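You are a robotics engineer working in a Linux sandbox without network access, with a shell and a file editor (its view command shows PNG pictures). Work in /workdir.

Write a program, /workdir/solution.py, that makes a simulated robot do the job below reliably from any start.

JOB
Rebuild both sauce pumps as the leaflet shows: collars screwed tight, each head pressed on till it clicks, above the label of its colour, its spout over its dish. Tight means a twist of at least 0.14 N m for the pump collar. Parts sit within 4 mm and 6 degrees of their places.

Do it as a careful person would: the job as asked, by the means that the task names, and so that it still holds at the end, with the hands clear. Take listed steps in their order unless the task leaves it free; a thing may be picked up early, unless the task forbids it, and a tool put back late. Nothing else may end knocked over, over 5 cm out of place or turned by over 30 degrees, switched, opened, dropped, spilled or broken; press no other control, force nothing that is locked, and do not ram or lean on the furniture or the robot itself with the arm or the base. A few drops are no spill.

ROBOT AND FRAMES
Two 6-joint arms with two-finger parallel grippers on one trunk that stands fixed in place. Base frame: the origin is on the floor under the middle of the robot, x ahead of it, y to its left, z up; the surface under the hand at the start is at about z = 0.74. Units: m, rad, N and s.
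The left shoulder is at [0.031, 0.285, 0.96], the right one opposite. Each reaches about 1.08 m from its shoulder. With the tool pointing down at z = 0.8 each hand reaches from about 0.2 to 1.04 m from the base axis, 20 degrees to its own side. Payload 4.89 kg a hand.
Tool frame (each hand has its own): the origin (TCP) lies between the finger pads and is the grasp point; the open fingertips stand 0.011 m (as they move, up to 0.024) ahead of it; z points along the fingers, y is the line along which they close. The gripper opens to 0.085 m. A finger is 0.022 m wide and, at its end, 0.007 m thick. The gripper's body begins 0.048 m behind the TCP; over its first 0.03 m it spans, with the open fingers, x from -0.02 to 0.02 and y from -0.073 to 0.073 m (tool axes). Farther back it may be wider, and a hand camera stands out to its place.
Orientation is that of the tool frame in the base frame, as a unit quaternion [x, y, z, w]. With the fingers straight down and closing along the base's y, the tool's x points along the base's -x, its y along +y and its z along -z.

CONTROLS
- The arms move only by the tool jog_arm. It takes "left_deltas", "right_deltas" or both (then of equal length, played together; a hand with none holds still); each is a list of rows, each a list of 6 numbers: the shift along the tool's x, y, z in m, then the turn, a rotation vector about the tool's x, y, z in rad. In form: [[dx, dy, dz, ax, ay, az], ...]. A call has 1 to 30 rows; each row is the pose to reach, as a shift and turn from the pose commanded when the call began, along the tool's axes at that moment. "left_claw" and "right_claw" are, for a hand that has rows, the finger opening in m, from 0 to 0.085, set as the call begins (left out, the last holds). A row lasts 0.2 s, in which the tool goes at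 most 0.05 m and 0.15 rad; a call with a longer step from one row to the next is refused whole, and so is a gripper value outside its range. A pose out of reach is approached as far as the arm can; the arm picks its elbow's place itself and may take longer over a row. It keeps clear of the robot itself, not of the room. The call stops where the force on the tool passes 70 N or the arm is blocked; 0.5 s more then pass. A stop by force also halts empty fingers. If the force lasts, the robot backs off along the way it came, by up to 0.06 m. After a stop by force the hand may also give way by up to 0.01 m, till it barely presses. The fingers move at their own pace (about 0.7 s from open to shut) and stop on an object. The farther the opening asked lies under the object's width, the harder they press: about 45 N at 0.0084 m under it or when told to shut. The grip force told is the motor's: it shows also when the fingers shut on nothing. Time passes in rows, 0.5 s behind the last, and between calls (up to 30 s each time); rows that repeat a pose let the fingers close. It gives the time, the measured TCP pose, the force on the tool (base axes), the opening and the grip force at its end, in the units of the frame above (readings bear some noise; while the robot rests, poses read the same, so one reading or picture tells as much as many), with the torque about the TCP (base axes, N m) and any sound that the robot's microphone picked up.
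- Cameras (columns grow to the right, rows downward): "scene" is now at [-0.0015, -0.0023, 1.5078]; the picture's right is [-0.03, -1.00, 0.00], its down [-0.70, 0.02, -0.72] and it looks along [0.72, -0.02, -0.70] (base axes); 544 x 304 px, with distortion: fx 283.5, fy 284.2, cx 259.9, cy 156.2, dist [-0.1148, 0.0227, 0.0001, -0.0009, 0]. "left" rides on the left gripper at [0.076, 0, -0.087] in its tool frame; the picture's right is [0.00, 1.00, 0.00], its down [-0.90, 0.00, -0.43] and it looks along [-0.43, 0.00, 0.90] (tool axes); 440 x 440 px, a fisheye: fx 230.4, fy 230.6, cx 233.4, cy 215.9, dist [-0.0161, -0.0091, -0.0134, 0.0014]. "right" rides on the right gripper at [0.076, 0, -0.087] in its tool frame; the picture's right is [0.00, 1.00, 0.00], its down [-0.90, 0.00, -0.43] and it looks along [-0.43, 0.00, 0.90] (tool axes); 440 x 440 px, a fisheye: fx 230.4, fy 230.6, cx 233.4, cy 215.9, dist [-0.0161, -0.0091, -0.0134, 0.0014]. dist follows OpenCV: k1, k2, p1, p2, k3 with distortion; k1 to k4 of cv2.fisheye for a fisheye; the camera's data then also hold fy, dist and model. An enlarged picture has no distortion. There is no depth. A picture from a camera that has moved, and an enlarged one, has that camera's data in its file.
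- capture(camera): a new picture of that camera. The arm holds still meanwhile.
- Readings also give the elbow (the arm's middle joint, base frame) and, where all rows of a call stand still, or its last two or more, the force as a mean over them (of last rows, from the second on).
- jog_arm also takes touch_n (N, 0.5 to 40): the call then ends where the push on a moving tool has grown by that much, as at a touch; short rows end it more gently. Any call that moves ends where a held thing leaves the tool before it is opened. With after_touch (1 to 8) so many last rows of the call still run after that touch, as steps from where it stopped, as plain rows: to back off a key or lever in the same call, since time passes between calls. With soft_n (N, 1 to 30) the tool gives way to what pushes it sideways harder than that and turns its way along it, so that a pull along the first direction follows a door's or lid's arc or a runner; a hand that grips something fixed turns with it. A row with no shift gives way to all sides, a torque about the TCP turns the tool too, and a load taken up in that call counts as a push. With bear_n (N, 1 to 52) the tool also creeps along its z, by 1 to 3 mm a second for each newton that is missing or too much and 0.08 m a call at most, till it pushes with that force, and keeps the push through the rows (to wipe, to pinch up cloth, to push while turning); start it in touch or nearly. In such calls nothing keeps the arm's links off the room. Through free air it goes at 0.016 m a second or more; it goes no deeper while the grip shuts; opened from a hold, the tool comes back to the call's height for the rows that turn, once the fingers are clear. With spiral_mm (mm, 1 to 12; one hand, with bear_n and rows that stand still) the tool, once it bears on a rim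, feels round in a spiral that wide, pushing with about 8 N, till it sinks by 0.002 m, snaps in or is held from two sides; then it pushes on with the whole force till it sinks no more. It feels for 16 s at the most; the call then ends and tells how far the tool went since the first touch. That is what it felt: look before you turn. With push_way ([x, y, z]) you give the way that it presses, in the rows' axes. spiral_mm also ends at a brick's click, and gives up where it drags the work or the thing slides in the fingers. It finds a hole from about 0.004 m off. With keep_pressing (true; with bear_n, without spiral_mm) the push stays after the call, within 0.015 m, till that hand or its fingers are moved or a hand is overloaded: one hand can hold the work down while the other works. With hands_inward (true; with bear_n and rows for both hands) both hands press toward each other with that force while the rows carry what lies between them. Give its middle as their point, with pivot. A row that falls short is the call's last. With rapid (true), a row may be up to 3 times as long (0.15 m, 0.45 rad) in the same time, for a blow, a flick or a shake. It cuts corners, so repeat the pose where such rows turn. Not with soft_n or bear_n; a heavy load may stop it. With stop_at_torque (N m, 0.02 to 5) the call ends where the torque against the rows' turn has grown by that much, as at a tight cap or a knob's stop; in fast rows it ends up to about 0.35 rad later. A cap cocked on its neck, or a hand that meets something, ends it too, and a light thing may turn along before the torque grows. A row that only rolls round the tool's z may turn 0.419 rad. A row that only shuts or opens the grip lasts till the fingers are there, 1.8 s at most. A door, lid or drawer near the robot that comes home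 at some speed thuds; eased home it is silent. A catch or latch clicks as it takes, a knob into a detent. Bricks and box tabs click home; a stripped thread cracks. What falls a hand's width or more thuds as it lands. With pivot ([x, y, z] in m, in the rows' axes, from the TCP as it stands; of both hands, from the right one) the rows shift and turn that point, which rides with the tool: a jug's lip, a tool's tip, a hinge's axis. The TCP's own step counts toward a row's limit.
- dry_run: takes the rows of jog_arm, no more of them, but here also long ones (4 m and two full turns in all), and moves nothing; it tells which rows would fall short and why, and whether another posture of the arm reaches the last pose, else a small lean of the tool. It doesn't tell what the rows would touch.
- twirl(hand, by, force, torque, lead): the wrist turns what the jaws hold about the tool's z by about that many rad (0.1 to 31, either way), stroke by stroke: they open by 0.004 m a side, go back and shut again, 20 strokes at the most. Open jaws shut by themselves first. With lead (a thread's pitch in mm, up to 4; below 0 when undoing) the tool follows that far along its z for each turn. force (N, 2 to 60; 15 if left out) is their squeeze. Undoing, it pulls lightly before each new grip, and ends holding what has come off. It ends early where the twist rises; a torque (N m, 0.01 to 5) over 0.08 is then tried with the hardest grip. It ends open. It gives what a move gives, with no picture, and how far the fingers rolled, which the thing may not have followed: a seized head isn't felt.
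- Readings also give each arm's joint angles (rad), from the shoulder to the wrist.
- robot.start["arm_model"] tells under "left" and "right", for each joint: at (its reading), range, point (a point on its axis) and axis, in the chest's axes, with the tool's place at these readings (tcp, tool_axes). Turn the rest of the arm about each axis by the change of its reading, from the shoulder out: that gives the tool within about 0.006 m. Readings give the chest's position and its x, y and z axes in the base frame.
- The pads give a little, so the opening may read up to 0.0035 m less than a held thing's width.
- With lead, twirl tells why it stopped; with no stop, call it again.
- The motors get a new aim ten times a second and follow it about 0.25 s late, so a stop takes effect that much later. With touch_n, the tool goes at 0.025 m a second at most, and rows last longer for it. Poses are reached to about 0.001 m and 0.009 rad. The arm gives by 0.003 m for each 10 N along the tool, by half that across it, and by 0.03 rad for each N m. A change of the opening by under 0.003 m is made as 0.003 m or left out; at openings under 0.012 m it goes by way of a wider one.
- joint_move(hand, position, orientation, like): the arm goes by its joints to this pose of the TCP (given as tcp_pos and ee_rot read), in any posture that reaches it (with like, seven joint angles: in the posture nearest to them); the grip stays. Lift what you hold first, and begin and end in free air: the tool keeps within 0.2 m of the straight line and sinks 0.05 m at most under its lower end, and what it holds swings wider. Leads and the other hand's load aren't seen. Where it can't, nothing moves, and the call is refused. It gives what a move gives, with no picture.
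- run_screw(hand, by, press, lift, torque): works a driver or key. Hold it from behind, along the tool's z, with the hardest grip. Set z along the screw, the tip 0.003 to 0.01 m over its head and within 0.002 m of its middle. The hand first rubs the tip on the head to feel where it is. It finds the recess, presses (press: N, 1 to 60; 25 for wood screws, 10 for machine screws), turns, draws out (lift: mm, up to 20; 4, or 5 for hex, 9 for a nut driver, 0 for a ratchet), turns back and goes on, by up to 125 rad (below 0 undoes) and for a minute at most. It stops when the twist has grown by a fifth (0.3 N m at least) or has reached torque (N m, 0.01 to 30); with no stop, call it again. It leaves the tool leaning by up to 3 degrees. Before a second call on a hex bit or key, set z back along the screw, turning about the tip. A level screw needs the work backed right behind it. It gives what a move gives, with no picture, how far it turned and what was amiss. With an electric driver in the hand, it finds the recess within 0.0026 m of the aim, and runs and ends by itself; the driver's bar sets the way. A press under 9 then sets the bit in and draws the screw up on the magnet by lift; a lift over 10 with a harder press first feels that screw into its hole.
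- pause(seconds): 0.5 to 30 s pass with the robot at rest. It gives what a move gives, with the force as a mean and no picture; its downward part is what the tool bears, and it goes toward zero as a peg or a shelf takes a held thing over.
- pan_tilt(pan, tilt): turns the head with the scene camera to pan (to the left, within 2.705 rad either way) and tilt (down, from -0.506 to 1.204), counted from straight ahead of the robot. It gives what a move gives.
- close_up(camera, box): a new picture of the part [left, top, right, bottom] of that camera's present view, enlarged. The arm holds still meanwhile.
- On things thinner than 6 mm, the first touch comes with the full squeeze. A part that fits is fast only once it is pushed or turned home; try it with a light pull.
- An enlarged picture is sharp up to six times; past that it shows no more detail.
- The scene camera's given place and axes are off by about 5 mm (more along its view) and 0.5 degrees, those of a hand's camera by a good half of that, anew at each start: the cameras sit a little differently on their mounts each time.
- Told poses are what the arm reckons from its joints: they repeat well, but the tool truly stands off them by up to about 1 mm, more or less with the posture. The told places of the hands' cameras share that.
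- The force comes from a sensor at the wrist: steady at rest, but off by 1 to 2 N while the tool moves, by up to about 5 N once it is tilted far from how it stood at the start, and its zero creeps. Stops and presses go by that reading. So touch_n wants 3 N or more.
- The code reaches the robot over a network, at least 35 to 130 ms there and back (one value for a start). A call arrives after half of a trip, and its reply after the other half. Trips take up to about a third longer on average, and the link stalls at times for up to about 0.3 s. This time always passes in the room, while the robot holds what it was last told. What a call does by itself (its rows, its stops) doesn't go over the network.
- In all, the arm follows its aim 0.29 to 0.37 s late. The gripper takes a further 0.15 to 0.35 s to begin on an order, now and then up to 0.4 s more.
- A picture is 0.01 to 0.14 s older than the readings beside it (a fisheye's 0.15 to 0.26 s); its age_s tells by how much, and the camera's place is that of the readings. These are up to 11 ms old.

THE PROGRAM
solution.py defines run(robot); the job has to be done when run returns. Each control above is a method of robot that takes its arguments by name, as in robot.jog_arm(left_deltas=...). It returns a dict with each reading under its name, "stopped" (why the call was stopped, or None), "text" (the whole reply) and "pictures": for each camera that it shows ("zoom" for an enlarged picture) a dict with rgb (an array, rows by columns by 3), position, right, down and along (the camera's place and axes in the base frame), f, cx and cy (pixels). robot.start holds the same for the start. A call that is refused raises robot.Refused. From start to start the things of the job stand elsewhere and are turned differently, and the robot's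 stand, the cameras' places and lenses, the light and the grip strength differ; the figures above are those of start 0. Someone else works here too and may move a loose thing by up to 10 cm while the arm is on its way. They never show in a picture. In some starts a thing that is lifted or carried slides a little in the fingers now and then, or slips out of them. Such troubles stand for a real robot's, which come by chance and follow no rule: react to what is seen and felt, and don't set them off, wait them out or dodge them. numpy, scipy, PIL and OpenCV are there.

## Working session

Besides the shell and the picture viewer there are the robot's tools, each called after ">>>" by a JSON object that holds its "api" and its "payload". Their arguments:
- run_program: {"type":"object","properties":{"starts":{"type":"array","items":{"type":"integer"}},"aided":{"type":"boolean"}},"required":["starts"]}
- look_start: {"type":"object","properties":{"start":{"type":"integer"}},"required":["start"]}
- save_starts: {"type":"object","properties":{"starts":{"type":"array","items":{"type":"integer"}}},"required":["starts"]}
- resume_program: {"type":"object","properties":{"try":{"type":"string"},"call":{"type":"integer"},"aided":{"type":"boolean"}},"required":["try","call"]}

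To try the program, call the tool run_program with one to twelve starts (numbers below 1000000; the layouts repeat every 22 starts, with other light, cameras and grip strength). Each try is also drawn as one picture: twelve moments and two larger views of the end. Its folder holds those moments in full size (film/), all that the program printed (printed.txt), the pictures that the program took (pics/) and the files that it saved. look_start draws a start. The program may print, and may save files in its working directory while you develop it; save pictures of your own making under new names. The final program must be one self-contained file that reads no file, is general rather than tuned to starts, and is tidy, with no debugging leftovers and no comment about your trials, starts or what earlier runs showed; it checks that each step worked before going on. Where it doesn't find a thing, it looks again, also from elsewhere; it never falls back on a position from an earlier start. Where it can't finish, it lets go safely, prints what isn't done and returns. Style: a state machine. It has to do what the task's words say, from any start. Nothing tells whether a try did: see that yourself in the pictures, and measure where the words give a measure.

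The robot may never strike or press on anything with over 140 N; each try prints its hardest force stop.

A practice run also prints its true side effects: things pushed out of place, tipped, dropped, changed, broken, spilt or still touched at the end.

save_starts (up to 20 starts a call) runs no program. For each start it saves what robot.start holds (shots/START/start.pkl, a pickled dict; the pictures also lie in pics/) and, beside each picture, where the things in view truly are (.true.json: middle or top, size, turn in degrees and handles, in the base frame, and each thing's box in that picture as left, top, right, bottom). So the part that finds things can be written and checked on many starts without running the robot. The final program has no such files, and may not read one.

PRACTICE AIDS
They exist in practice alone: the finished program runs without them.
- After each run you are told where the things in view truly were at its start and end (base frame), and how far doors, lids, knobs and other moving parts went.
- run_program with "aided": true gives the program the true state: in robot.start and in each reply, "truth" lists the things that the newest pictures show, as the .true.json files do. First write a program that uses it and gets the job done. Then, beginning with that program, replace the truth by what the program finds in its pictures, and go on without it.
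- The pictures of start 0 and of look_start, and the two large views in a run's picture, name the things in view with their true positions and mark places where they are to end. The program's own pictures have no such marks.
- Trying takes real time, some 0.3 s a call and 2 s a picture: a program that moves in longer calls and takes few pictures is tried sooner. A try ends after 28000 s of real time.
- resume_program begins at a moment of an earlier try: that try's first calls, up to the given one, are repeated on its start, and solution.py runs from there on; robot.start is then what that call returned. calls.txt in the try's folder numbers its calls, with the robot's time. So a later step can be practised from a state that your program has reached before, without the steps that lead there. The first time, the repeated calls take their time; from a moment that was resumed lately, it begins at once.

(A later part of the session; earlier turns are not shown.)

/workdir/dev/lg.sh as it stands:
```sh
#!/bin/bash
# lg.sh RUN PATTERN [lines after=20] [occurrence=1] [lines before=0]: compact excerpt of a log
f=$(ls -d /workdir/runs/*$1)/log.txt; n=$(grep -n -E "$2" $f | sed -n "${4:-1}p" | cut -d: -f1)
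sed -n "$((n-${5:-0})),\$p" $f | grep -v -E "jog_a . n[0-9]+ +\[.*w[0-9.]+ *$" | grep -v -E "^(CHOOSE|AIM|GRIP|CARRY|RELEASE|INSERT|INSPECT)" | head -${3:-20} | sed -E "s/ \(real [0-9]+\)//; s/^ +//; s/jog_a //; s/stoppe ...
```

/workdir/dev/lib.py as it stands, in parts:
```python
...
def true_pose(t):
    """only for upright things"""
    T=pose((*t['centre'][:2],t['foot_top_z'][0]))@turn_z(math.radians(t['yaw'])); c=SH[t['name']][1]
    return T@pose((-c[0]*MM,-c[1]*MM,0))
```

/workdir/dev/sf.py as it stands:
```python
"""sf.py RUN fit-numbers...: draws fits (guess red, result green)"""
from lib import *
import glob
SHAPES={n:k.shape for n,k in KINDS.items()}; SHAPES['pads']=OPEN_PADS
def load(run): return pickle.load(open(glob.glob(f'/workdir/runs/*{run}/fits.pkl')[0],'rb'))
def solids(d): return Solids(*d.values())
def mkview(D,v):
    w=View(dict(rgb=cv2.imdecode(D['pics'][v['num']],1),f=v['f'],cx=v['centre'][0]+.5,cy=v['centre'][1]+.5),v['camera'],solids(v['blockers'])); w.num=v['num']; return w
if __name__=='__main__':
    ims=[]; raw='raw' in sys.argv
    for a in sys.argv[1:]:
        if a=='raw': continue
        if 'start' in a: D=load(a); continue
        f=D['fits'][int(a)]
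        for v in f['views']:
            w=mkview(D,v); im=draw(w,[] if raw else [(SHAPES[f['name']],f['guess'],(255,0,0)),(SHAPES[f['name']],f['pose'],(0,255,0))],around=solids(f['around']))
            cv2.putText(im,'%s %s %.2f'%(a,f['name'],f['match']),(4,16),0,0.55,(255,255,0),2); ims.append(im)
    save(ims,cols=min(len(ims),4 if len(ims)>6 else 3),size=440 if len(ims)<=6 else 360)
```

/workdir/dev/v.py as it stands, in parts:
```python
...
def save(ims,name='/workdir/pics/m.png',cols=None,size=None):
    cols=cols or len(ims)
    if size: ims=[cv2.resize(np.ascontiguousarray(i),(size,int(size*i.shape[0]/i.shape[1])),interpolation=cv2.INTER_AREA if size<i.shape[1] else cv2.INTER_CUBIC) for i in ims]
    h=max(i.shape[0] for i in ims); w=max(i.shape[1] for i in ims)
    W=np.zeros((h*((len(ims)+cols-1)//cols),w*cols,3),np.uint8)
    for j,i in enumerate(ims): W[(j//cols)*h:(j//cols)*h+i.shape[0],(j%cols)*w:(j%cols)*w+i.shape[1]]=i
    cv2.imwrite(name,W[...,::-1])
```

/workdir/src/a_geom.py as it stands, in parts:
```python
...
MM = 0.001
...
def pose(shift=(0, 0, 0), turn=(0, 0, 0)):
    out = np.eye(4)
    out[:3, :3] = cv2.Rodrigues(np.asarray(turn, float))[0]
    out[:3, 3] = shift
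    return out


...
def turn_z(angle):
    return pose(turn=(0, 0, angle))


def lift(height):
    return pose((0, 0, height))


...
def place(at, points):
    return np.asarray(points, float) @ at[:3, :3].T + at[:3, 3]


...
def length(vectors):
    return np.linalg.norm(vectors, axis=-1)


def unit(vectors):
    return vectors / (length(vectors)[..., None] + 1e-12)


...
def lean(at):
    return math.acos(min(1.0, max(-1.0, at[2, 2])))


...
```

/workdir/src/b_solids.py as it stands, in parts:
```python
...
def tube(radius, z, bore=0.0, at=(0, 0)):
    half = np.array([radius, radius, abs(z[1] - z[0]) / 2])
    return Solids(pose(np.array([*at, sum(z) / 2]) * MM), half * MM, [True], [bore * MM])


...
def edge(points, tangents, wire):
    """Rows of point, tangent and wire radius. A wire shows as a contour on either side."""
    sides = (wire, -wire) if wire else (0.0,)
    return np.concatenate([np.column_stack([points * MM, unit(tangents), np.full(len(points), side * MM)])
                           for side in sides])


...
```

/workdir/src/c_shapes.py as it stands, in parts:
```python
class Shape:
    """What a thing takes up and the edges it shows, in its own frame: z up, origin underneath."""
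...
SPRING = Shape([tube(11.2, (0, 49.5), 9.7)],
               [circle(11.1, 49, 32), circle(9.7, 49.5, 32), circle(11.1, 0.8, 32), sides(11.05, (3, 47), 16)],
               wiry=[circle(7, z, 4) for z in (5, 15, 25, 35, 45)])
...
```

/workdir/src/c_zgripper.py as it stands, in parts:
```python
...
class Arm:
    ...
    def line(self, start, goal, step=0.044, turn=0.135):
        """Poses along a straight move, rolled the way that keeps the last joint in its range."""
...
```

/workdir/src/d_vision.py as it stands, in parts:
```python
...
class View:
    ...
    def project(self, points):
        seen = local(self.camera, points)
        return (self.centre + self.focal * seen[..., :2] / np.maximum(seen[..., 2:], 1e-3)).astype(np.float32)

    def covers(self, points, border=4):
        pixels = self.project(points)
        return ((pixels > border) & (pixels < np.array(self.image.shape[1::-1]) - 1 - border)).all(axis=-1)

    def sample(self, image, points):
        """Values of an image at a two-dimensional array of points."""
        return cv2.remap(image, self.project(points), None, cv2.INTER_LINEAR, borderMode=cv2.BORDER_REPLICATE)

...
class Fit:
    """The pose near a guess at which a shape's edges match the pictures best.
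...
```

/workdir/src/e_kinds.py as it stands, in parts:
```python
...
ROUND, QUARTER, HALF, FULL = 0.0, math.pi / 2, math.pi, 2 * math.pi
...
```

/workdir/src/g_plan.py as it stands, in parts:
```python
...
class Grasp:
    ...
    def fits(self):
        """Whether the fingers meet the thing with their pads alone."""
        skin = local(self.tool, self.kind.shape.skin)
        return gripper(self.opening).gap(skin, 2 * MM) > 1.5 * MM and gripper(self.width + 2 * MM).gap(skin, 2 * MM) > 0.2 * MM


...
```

View /workdir/runs/016_start4/film.png

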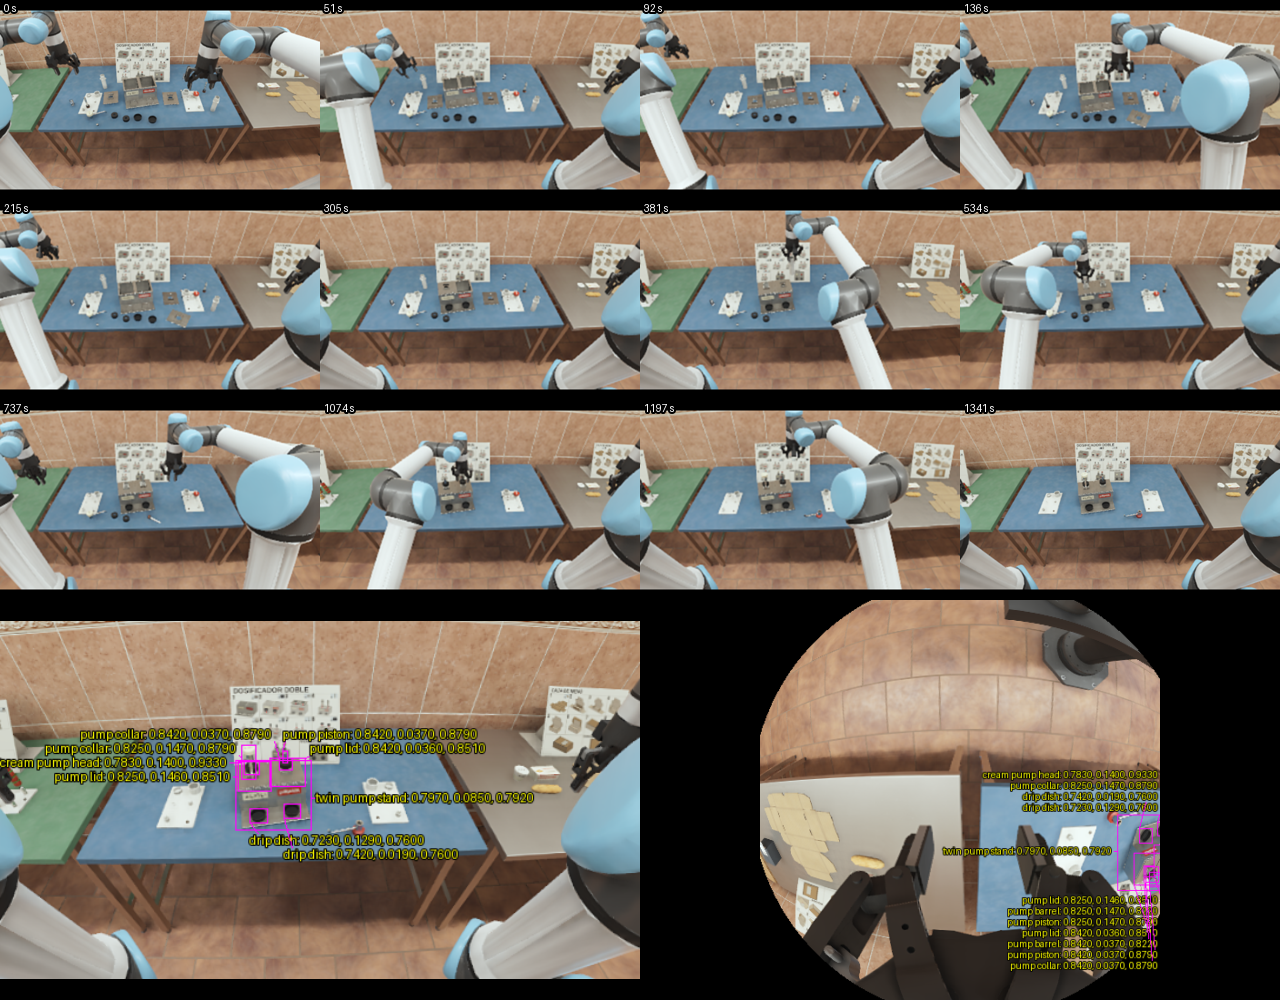

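```bash
cd /workdir/dev && cat > sv.py <<'P'
"""sv.py RUN survey-number x y [RUN n x y ...]: the survey views round a point"""
from sf import *
a=sys.argv[1:]; ims=[]
while a:
    D=load(a[0]); p=np.array([float(a[2]),float(a[3]),0.755]); V=[mkview(D,v) for v in D['surveys'][int(a[1])]]; a=a[4:]
    V=sorted([v for v in V if v.covers(p[None],30)[0]],key=lambda v:length(v.eye-p))[:2]
    for v in V:
        im=np.clip(np.exp(v.image)-12,0,255).astype(np.uint8); ims.append(cv2.resize(cv2.getRectSubPix(im,(200,200),tuple(map(float,v.project(p)))),(400,400),interpolation=cv2.INTER_CUBIC))
save(ims,cols=min(4,len(ims)),size=330)
P
OMP_NUM_THREADS=1 python3 sv.py 016_start4 -1 0.70 -0.21 016_start2 -1 0.72 0.66; W=175 ./lg.sh 016_start2 "APPROACH.*spring right pitch -30" 34 1 12
```

```text
fit93 spring [364] m0.36 n88 d [0.0 0.1 0.0] [0.0 0.0 -0.1] at [656.5 43.9 33.1] err[1.5 -1.2 -0.9] yaw -94.1/62.0 tilt 89.9/90
fit94 spring [364] m0.49 n88 d [-0.6 0.0 1.4] [0.0 1.0 0.1] at [657.0 43.5 31.1] err[2.1 -1.6 -2.5] yaw -36.0/62.0 tilt 89.0/90
fit95 spring [364] m0.37 n84 d [-0.5 -0.1 0.8] [-0.0 5.4 0.0] at [656.8 43.5 28.9] err[1.9 -1.6 -2.7] yaw -30.0/62.0 tilt 84.6/90
#365 634s l n6 {t6.0} [624.7 61.4 765.0] F [-0.2 -0.4 2.7] w21.7  
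#366 635s l n1 {0.0345} [624.7 61.1 764.0] F [0.3 -0.7 0.1] w34.4  
fit96 spring [368] m0.25 n114 d [-0.8 -0.4 -0.2] [0.1 0.2 0.9] at [656.4 43.7 10.9] err[1.3 -1.7 0.2] yaw -31.6/61.0 tilt 89.4/90
APPROACH 637s spring right pitch -30 at [656 44 751] -> spring of the left [769 -31 785]
#369 638s r n1 {0.0345} [449.3 -619.6 1119.8] F [-0.5 -0.2 0.6] w34.4  
fit97 spring [372] m0.38 n114 d [-0.3 -0.2 -2.5] [0.3 0.5 -0.9] at [656.0 43.1 8.2] err[1.1 -2.0 -2.3] yaw -31.0/61.0 tilt 88.8/90
#373 652s r n9 {t6.0} [611.9 67.5 761.6] F [1.8 3.0 0.6] w34.4  
#374 653s r n1 {0.0} [611.8 67.5 761.9] F [1.3 1.9 2.5] w21.7  
fit98 barrel [378] m0.53 n87 d [0.7 -0.4 -0.4] [-0.0 -0.1 -0.0] at [769.2 -32.1 20.6] err[-0.8 -1.0 -0.4] yaw -94.7/175.0 tilt 0.1/0
fit99 spring [380] m0.33 n77 d [-1.0 -0.1 -0.8] [0.1 0.1 -0.1] at [769.1 -32.5 156.3] err[0.3 -0.2 -1.7] yaw 174.7/-50.0 tilt 0.6/2
fit100 spring [380] m0.48 n83 d [-2.3 0.1 0.7] [-0.0 -3.4 -0.0] at [773.2 -32.6 156.0] err[2.8 -0.3 -2.1] yaw 174.7/-50.0 tilt 3.2/2
fit101 spring [380] m0.08 n79 d [9.3 -0.0 -5.2] [0.0 12.1 -0.1] at [750.1 -30.6 155.1] err[-13.6 1.1 -3.4] yaw 174.6/-50.0 tilt 12.4/2
fit102 barrel [378, 380] m0.51 n141 d [-0.0 -0.1 -0.3] [-0.0 -0.1 0.1] at [769.1 -32.0 20.7] err[-0.9 -1.0 -0.3] yaw -94.6/175.0 tilt 0.1/0
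fit103 spring [382] m0.33 n78 d [-1.0 -0.0 -0.8] [0.1 0.1 -0.1] at [765.7 -31.9 155.6] err[0.3 -1.0 -2.4] yaw 174.3/-51.0 tilt 3.6/2
fit104 spring [382] m0.44 n84 d [-2.7 0.0 0.9] [-0.0 -2.8 0.0] at [769.9 -32.2 154.9] err[3.2 -1.3 -3.1] yaw 174.2/-51.0 tilt 0.7/2
fit105 spring [382] m0.14 n75 d [5.2 -0.1 -0.4] [0.1 11.1 -0.1] at [753.1 -30.7 153.0] err[-7.6 -0.3 -5.9] yaw 174.3/-51.0 tilt 14.6/2
fit106 barrel [378, 382] m0.50 n136 d [-0.0 -0.1 -0.1] [-0.0 -0.1 -0.1] at [769.0 -32.0 20.9] err[-1.0 -0.9 -0.1] yaw -94.7/175.0 tilt 0.1/0
#383 668s r n7 {t6.0} [754.4 -30.2 931.8] F [0.8 0.9 2.2] w21.7 TOUCH
fit107 barrel [386] m0.53 n88 d [0.2 0.4 -0.2] [-0.0 -0.0 0.1] at [769.4 -32.2 20.8] err[-0.5 -1.1 -0.2] yaw -94.6/175.0 tilt 0.0/0
fit108 spring [388] m0.34 n78 d [-1.0 -0.0 -0.8] [0.0 0.0 -0.0] at [765.2 -31.5 156.2] err[0.6 -0.5 -1.9] yaw 174.6/-50.0 tilt 3.0/1
fit109 spring [388] m0.44 n82 d [-2.4 0.1 0.8] [-0.0 -3.3 -0.0] at [769.4 -31.7 155.6] err[3.3 -0.6 -2.4] yaw 174.6/-50.0 tilt 0.3/1
fit110 spring [388] m0.13 n75 d [5.1 -0.0 -0.4] [0.0 11.0 -0.1] at [752.7 -30.4 153.4] err[-7.2 0.2 -5.3] yaw 174.6/-50.0 tilt 14.1/1
fit111 barrel [386, 388] m0.50 n138 d [0.0 0.1 -0.4] [0.0 -0.0 0.0] at [769.6 -32.2 20.6] err[-0.4 -1.1 -0.4] yaw -94.6/175.0 tilt 0.0/0
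#389 675s r n7 {t6.0} [756.1 -31.2 931.8] F [1.5 1.3 2.4] w21.7 TOUCH
fit112 barrel [392] m0.52 n88 d [0.2 -0.4 -0.3] [-0.0 -0.1 0.1] at [769.1 -32.5 20.7] err[-0.9 -1.4 -0.3] yaw -94.5/175.0 tilt 0.1/0
fit113 spring [394] m0.35 n77 d [-0.9 -0.0 -0.8] [0.0 -0.0 -0.0] at [765.3 -31.8 155.8] err[0.7 -0.8 -2.2] yaw 174.7/-50.0 tilt 3.2/2
fit114 spring [394] m0.45 n83 d [-2.4 0.1 0.8] [0.0 -3.4 -0.0] at [769.5 -32.1 155.3] err[3.4 -1.0 -2.7] yaw 174.7/-50.0 tilt 0.3/2
fit115 spring [394] m0.27 n86 d [4.4 0.1 7.9] [-0.0 3.9 -0.0] at [761.9 -31.4 145.6] err[-1.0 -0.6 -12.6] yaw 174.7/-50.0 tilt 7.0/2
fit116 barrel [392, 394] m0.43 n138 d [-0.0 -0.0 -0.2] [-0.0 -0.0 0.6] at [769.1 -32.3 20.8] err[-0.9 -1.3 -0.2] yaw -93.9/175.0 tilt 0.0/0
#395 682s r n7 {t6.0} [756.1 -31.0 931.6] F [0.8 0.9 2.9] w21.7 TOUCH
!! TROUBLE Trouble('the spring does not go down')
```

View /workdir/pics/m.png

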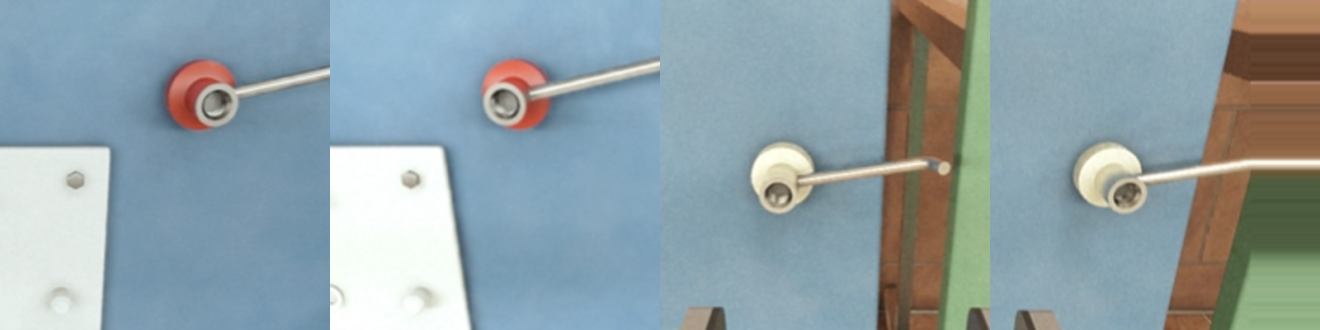

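```bash
cd /workdir
cd dev; OMP_NUM_THREADS=1 python3 sf.py 016_start2 93 96 97 99 100 && cp ../pics/m.png ../pics/m1.png; OMP_NUM_THREADS=1 python3 sv.py 016_start4 2 0.89 -0.243 016_start4 3 0.89 -0.243;  W=175 ./lg.sh 016_start3 "TROUBLE" 16 1 15
```

```text
fit80 spring [240] m0.52 n80 d [1.2 0.3 0.2] [-0.1 -2.1 -0.0] at [856.7 -139.3 155.0] err[-0.1 -0.5 1.0] yaw -6.3/-120.0 tilt 1.7/2
fit81 spring [240] m0.38 n82 d [1.4 0.1 1.1] [0.1 -6.8 0.0] at [859.8 -139.1 154.3] err[1.0 -0.5 0.2] yaw -6.4/-120.0 tilt 6.4/2
fit82 barrel [234, 240] m0.34 n152 d [-0.1 0.0 -0.1] [-0.0 0.0 0.2] at [857.0 -139.6 20.9] err[0.0 -0.6 -0.1] yaw 9.2/99.0 tilt 0.0/0
fit83 spring [242] m0.39 n81 d [0.0 0.2 0.1] [-0.2 -0.0 0.0] at [857.2 -140.1 154.9] err[0.1 -1.0 0.9] yaw -6.3/-120.0 tilt 1.9/3
fit84 spring [242] m0.50 n83 d [-0.7 0.3 3.5] [-0.1 -1.5 -0.0] at [858.8 -139.9 151.4] err[1.0 -0.8 -2.6] yaw -6.3/-120.0 tilt 0.5/3
fit85 spring [242] m0.41 n82 d [1.5 0.1 1.0] [0.1 -6.8 0.0] at [860.4 -140.0 154.2] err[0.3 -1.2 0.1] yaw -6.3/-120.0 tilt 4.8/3
fit86 barrel [234, 242] m0.41 n153 d [-0.2 -0.1 0.1] [0.0 0.0 -0.2] at [856.8 -139.7 21.1] err[-0.2 -0.7 0.1] yaw 9.0/99.0 tilt 0.0/0
fit87 spring [244] m0.42 n81 d [0.1 0.3 0.1] [-0.2 -0.0 0.0] at [854.9 -140.1 159.2] err[0.5 -0.9 1.2] yaw -5.8/-120.0 tilt 1.4/3
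fit88 spring [244] m0.49 n82 d [-0.7 0.3 3.5] [-0.1 -1.5 -0.0] at [856.5 -139.8 155.7] err[1.5 -0.7 -2.3] yaw -5.8/-120.0 tilt 0.2/3
fit89 spring [244] m0.40 n82 d [1.2 0.2 1.4] [0.1 -6.6 0.0] at [858.4 -139.8 158.1] err[1.1 -1.0 -0.0] yaw -5.8/-120.0 tilt 5.3/3
fit90 barrel [234, 244] m0.41 n152 d [-0.2 0.0 0.2] [0.0 -0.0 -0.0] at [856.7 -139.7 21.2] err[-0.3 -0.7 0.2] yaw 9.0/99.0 tilt 0.0/0
!! TROUBLE Trouble('the part does not stay put in the fingers')
RECOVER 400s spring right pitch 0 at [632 -162 740] -> spring of the right [857 -140 785]
#245 402s pause r n0 {'seconds': 1.0} [856.5 -140.0 954.7] F [0.2 -0.2 -1.2] w22.4  
fit91 spring [247] m0.33 n81 d [0.6 0.1 1.0] [-0.0 -0.0 -0.0] at [630.5 -161.4 21.6] err[-0.0 -0.5 -0.4] yaw -0.2/-116.0 tilt 1.3/0
fit92 spring [247] m0.50 n80 d [1.4 0.2 0.3] [0.1 -2.3 0.0] at [631.3 -161.2 22.4] err[-0.2 -0.5 0.4] yaw -0.3/-116.0 tilt 3.5/0
```

View /workdir/pics/m1.png

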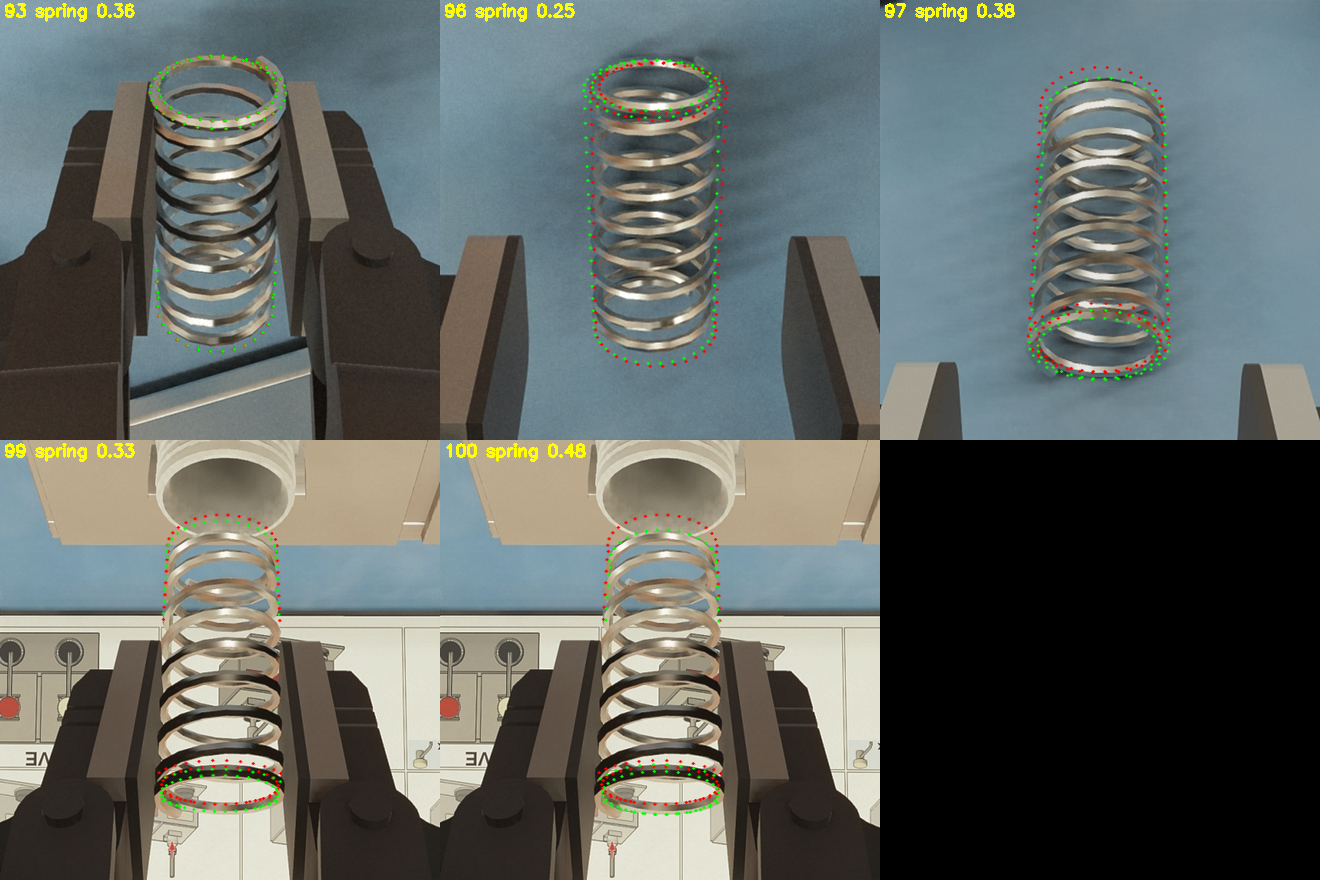

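View /workdir/pics/m.png

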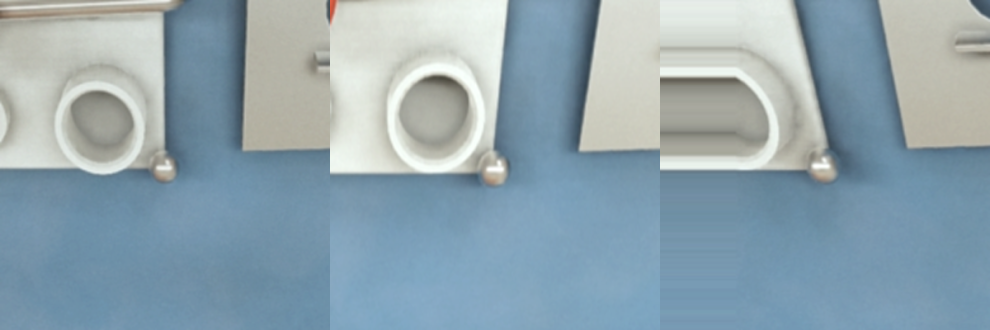

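```bash
cd /workdir/dev && cat > spr.py <<'P'
from sf import *
S=[]
for r in sorted(glob.glob('/workdir/runs/01[56]*/fits.pkl')):
    D=pickle.load(open(r,'rb')); used=set()
    for i,f in enumerate(D['fits']):
        if f['name']!='spring' or f['views'][0]['num'] in used: continue
        used.add(f['views'][0]['num']); c=place(f['pose'],(0,0,.025)); T=[t for t in f['truth'] if t['name']=='pump spring' and length(c-t['centre'])<.02]
        if T: S.append(dict(run=r.split('/')[-2],i=i,f=f,t=T[0],png=D['pics'][f['views'][0]['num']]))
pickle.dump(S,open('springs.pkl','wb')); print(len(S), Counter((s['f']['state'],s['t'].get('tilt',0)>45) for s in S))
ims=[]
for s in [s for s in S if s['f']['state']=='approach' and s['t'].get('tilt',0)<45][:30:6]+[s for s in S if s['f']['state']=='approach' and s['t'].get('tilt',0)>45][:1]:
    ims.append(cv2.imdecode(s['png'],1))
save(ims,cols=3,size=440)
P
OMP_NUM_THREADS=1 python3 spr.py; cat dims.py | head -40
```

```text
127 Counter({('aim', False): 67, ('approach', False): 31, ('approach', True): 13, ('aim', True): 7, ('inspect', True): 6, ('inspect', False): 3})
from lib import *
from collections import defaultdict
R=defaultdict(list); ERR=defaultdict(list); ims=defaultdict(list)
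only=sys.argv[1:] 
for i in range(20):
    V=views(i); sv=[cview(i,z) for z in V if z['name']=='survey']
    for z in V:
        if not z['name'].startswith('close'): continue
        t=z['target']; n=t['name']
        if n not in SH or t['tilt']>0 or (only and not any(o in n for o in only)): continue
        sh=SH[n][0]; g=true_pose(t); v=cview(i,z); vs=[v]+([s for s in sv if s.covers(g[:3,3])] if 'stand' in n or 'lid' in n else [])
        f=Fit(sh,g,vs,[2*MM,2*MM,0,0,0,0.02],reach=3*MM)
        if not f.count: continue
        ERR[n[-4:]].append(np.r_[f.change[:2]*1000,f.change[5]*1000,f.score,(f.pose[:2,3]-g[:2,3])@unit(g[:2,3]-v.eye[:2])*1000])
        if len(ims[n[-4:]])<2: ims[n[-4:]].append(draw(v,[(sh,f.pose,(0,255,0))]))
        ev=Evidence(sh,f.pose,vs if len(vs)>1 else [v],NOTHING,2.5*MM); su=ev.support(np.zeros(ev.count),np.full(ev.count,1.0*MM)); k=su.argmax(1); o=ev.offsets[np.arange(ev.count),k]
        for r,nn,p,oo,w in zip(ev.rows,ev.normals@f.pose[:3,:3],local(f.pose,ev.points),o,su.max(1)):
            e=sh.edges[r]; tt=e[3:6]
            if abs(tt[2])>0.9 or (e[6] and n[-4:]=='ball'): out=unit(p-e[:3])
            else: out=np.cross(tt,UP)*(np.sign(e[6]) if e[6] and 'head' in n and sh.groups[r]==5 else 1)
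            key=(n[-4:],sh.groups[r]) if not('stand' in n and sh.groups[r]<3 or 'lid' in n and sh.groups[r]==0 ) else (n[-4:],sh.groups[r],tuple(np.round(out[:2]).astype(int).tolist()))
            R[key].append((nn@out,nn[2],oo*1000,w))
for n,e in ERR.items(): e=np.array(e); print(n,len(e),'mean x,y,yaw,score,away',e.mean(0),'sd',e.std(0),'max',np.abs(e).max(0)[:3],'minscore',e[:,3].min().round(2))
for k in sorted(R,key=str):
    a=np.array(R[k]); w=a[:,3].copy()
    for _ in range(8):
        A=a[:,:2]*w[:,None]**.5; s=np.linalg.solve(A.T@A+0.01*np.eye(2)*w.sum()*0.1,A.T@(a[:,2]*w**.5)); r=a[:,2]-a[:,:2]@s; w=a[:,3]/(1+(r/0.3)**2)
    print(*k,'out %.2f up %.2f'%tuple(s),'mad %.2f'%np.median(np.abs(r[a[:,3]>0.2])),'found %.2f'%((a[:,3]>0.3)&(abs(r)<0.4)).mean(),len(a))
save([x for l in ims.values() for x in l],cols=6 if not only else 4,size=300 if not only else 440)
```

View /workdir/pics/m.png

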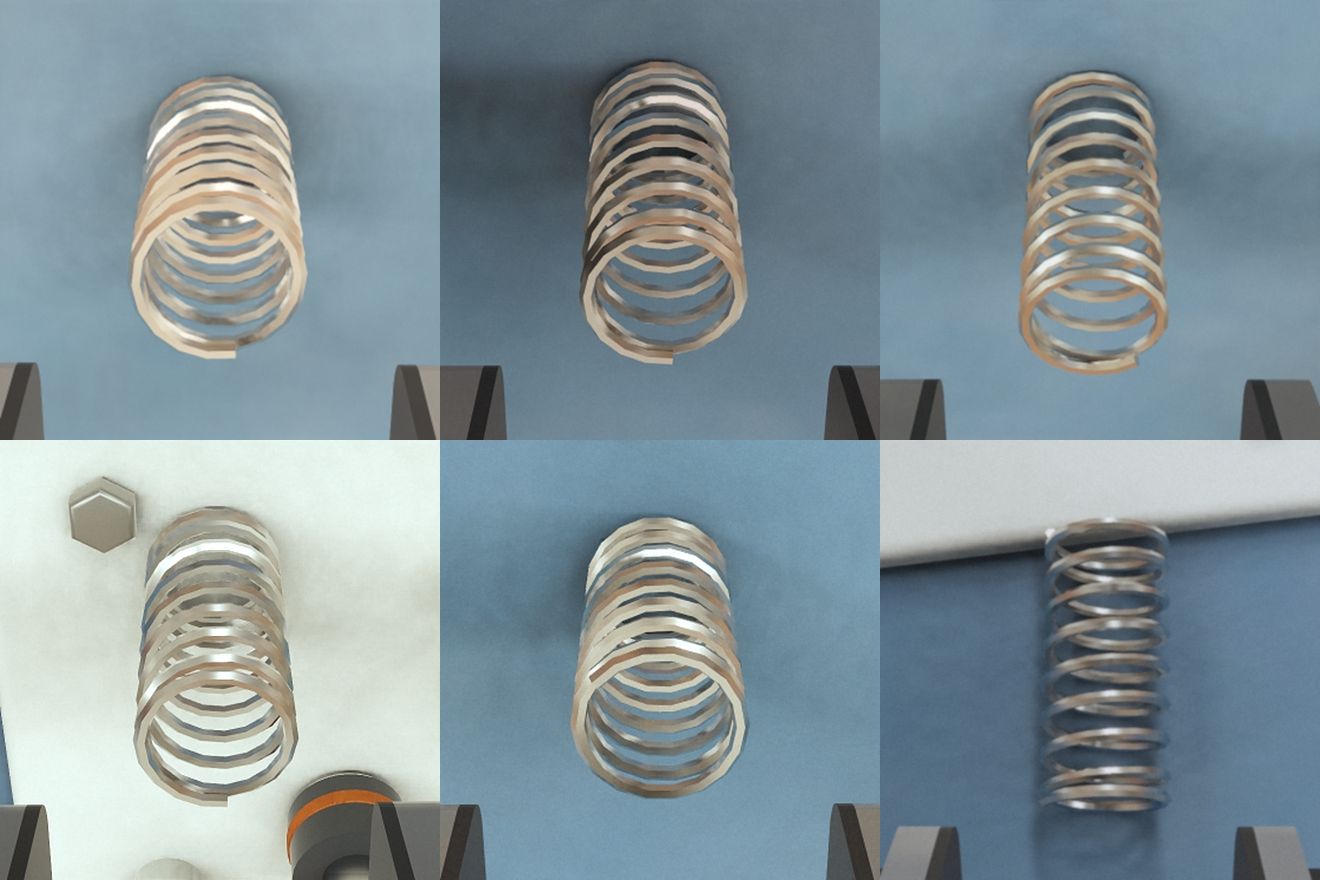

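```bash
cd /workdir/dev && cat > spr2.py <<'P'
from sf import *
S=pickle.load(open('springs.pkl','rb'))
th=np.radians(np.arange(0,360,1.0)); zs=np.arange(56,-6,-0.1)*MM
acc=np.zeros((len(zs),len(th))); cnt=np.zeros_like(acc); acc2=acc.copy()
for s in S:
    f,t=s['f'],s['t']
    if f['state']!='approach' or t.get('tilt',0)>0: continue
    v=mkview({'pics':{f['views'][0]['num']:s['png']}},f['views'][0])
    T=pose((*f['pose'][:2,3],round(t['foot_top_z'][0]/.004)*.004))@turn_z(math.radians(t['yaw']))
    P=place(T,np.stack(np.broadcast_arrays(.0104*np.cos(th),.0104*np.sin(th),zs[:,None]),-1))
    im=v.sample(v.image,P).mean(2); im-=cv2.GaussianBlur(im,(0,0),25); g=np.abs(np.gradient(cv2.GaussianBlur(im,(0,0),1),axis=0))
    n=place(T,np.stack([np.cos(th),np.sin(th),0*th],-1))-T[:3,3]; w=np.maximum(n@unit((v.eye-T[:3,3])*(1,1,0)),0)[None]*np.ones((len(zs),1))
    acc+=w*im; acc2+=w*g; cnt+=w
out=[]
for a in (acc,acc2):
    a=a/(cnt+.1); a=np.clip((a-np.percentile(a,1))/(np.percentile(a,99.5)-np.percentile(a,1)),0,1)*255
    im=cv2.cvtColor(cv2.resize(a.astype(np.uint8),(540,620)),cv2.COLOR_GRAY2BGR)
    for z in range(0,55,5): cv2.putText(im,str(z),(0,int((56-z)*10)+4),0,.4,(0,255,255),1); cv2.line(im,(20,(56-z)*10),(30,(56-z)*10),(0,255,255))
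    out.append(im)
cv2.imwrite('/workdir/pics/m.png',np.hstack(out))
P
OMP_NUM_THREADS=1 python3 spr2.py
```

```text
(no output)
```

View /workdir/pics/m.png

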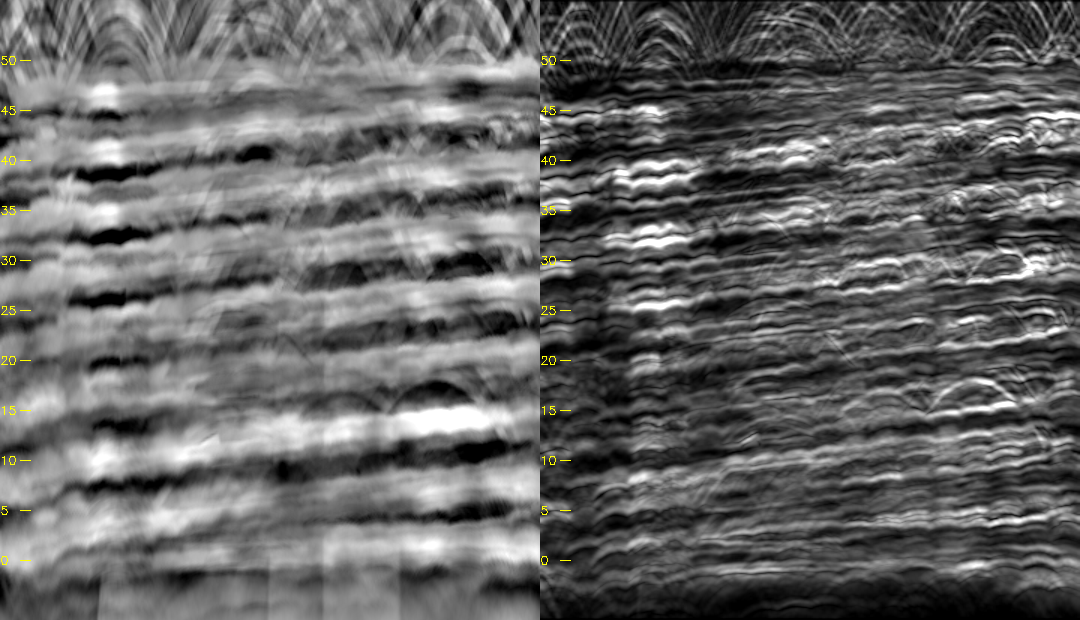

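```bash
cd /workdir/dev && cat > spr3.py <<'P'
from sf import *
S=pickle.load(open('springs.pkl','rb'))
def coil(phase,R=10.2,w=.85,zk=(1,3,47,49),core=9.0,n=14):
    t=(np.arange(9*n)+.5)/n; a=t*FULL+phase; z=np.interp(t,(0,1,8,9),zk); dz=np.gradient(z,a)
    return Shape([tube(core,(3,46))],[edge(np.column_stack([R*np.cos(a),R*np.sin(a),z]),np.column_stack([-R*np.sin(a),R*np.cos(a),dz]),w)])
def view(s): return mkview({'pics':{s['f']['views'][0]['num']:s['png']}},s['f']['views'][0])
if sys.argv[1]=='dims':
    U=[s for s in S if s['t'].get('tilt',0)<=1][::3]; V=[view(s) for s in U]
    def score(**k):
        sh=coil(0,**k); out=[]
        for s,v in zip(U,V):
            T=pose(s['t']['centre'])@turn_z(math.radians(s['t']['yaw']))@lift(-.025)
            out.append(Fit(sh,T,[v],(MM,MM,.5*MM,.01,.01,.01),T@lift(.025),reach=2*MM).score)
        print(k,'%.3f'%np.mean(out),flush=True)
    score()
    for R in (9.8,10.0,10.4): score(R=R)
    for w in (.7,1.0,1.15): score(w=w)
    for zk in ((.8,2.4,47.6,49.2),(1,3.5,46.5,49),(1,2,48,49),(1,2.7,47.3,49)): score(zk=zk)
else:
    k=eval(sys.argv[1]); C=[coil(p,**k) for p in np.arange(10)*FULL/10]; E={}
    for s in S:
        f=s['f']; v=view(s); play=f['play'] if f['state']!='aim' else (2.5*MM,.3*MM,2.5*MM,.006,.05,.008); reach=f['reach'] if f['state']!='aim' else 6*MM
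        for nm,shapes in (('old',[SPRING]),('coil',C)):
            g=max((Fit(sh,f['guess'],[v],play,f['pivot'],solids(f['around']),reach) for sh in shapes),key=lambda g:g.score)
            E.setdefault((f['state']=='aim',s['t'].get('tilt',0)>45,nm),[]).append([*(place(g.pose,(0,0,.025))-s['t']['centre'])*1000,abs(min(math.degrees(lean(g.pose)),180-math.degrees(lean(g.pose)))-s['t'].get('tilt',0)),g.match])
    for k in sorted(E): e=np.array(E[k]); print(k,len(e),'rms',np.sqrt((e[:,:4]**2).mean(0)),'max',np.abs(e[:,:4]).max(0),'match %.2f min %.2f'%(np.median(e[:,4]),e[:,4].min()))
P
export OMP_NUM_THREADS=1; (python3 spr3.py dims > /tmp/a.txt 2>&1 & python3 spr3.py "dict()" > /tmp/b.txt 2>&1; wait); cat /tmp/a.txt /tmp/b.txt
```

```text
{} 0.406
{'R': 9.8} 0.370
{'R': 10.0} 0.403
{'R': 10.4} 0.394
{'w': 0.7} 0.362
{'w': 1.0} 0.420
{'w': 1.15} 0.368
{'zk': (0.8, 2.4, 47.6, 49.2)} 0.390
{'zk': (1, 3.5, 46.5, 49)} 0.389
{'zk': (1, 2, 48, 49)} 0.372
{'zk': (1, 2.7, 47.3, 49)} 0.398
(False, False, 'coil') 34 rms [0.67 0.59 0.62 0.28] max [1.78 1.43 1.89 0.65] match 0.37 min 0.32
(False, False, 'old') 34 rms [1.41 0.62 1.35 1.01] max [5.3  1.3  3.56 2.32] match 0.42 min 0.29
(False, True, 'coil') 19 rms [ 1.11  1.12  1.92 58.04] max [  4.06   3.04   5.06 178.9 ] match 0.37 min 0.32
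(False, True, 'old') 19 rms [ 2.01  2.11  2.91 57.87] max [  3.89   4.28   6.   178.34] match 0.36 min 0.24
(True, False, 'coil') 67 rms [0.75 0.7  0.9  0.7 ] max [2.17 1.55 3.33 3.44] match 0.38 min 0.19
(True, False, 'old') 67 rms [2.26 1.42 2.41 2.39] max [7.44 3.91 4.1  5.02] match 0.45 min 0.21
(True, True, 'coil') 7 rms [ 0.43  1.13  0.81 94.92] max [  0.67   2.1    1.38 178.13] match 0.38 min 0.35
(True, True, 'old') 7 rms [ 1.42  1.85  3.1  94.32] max [  2.81   2.26   4.53 176.51] match 0.42 min 0.39
```

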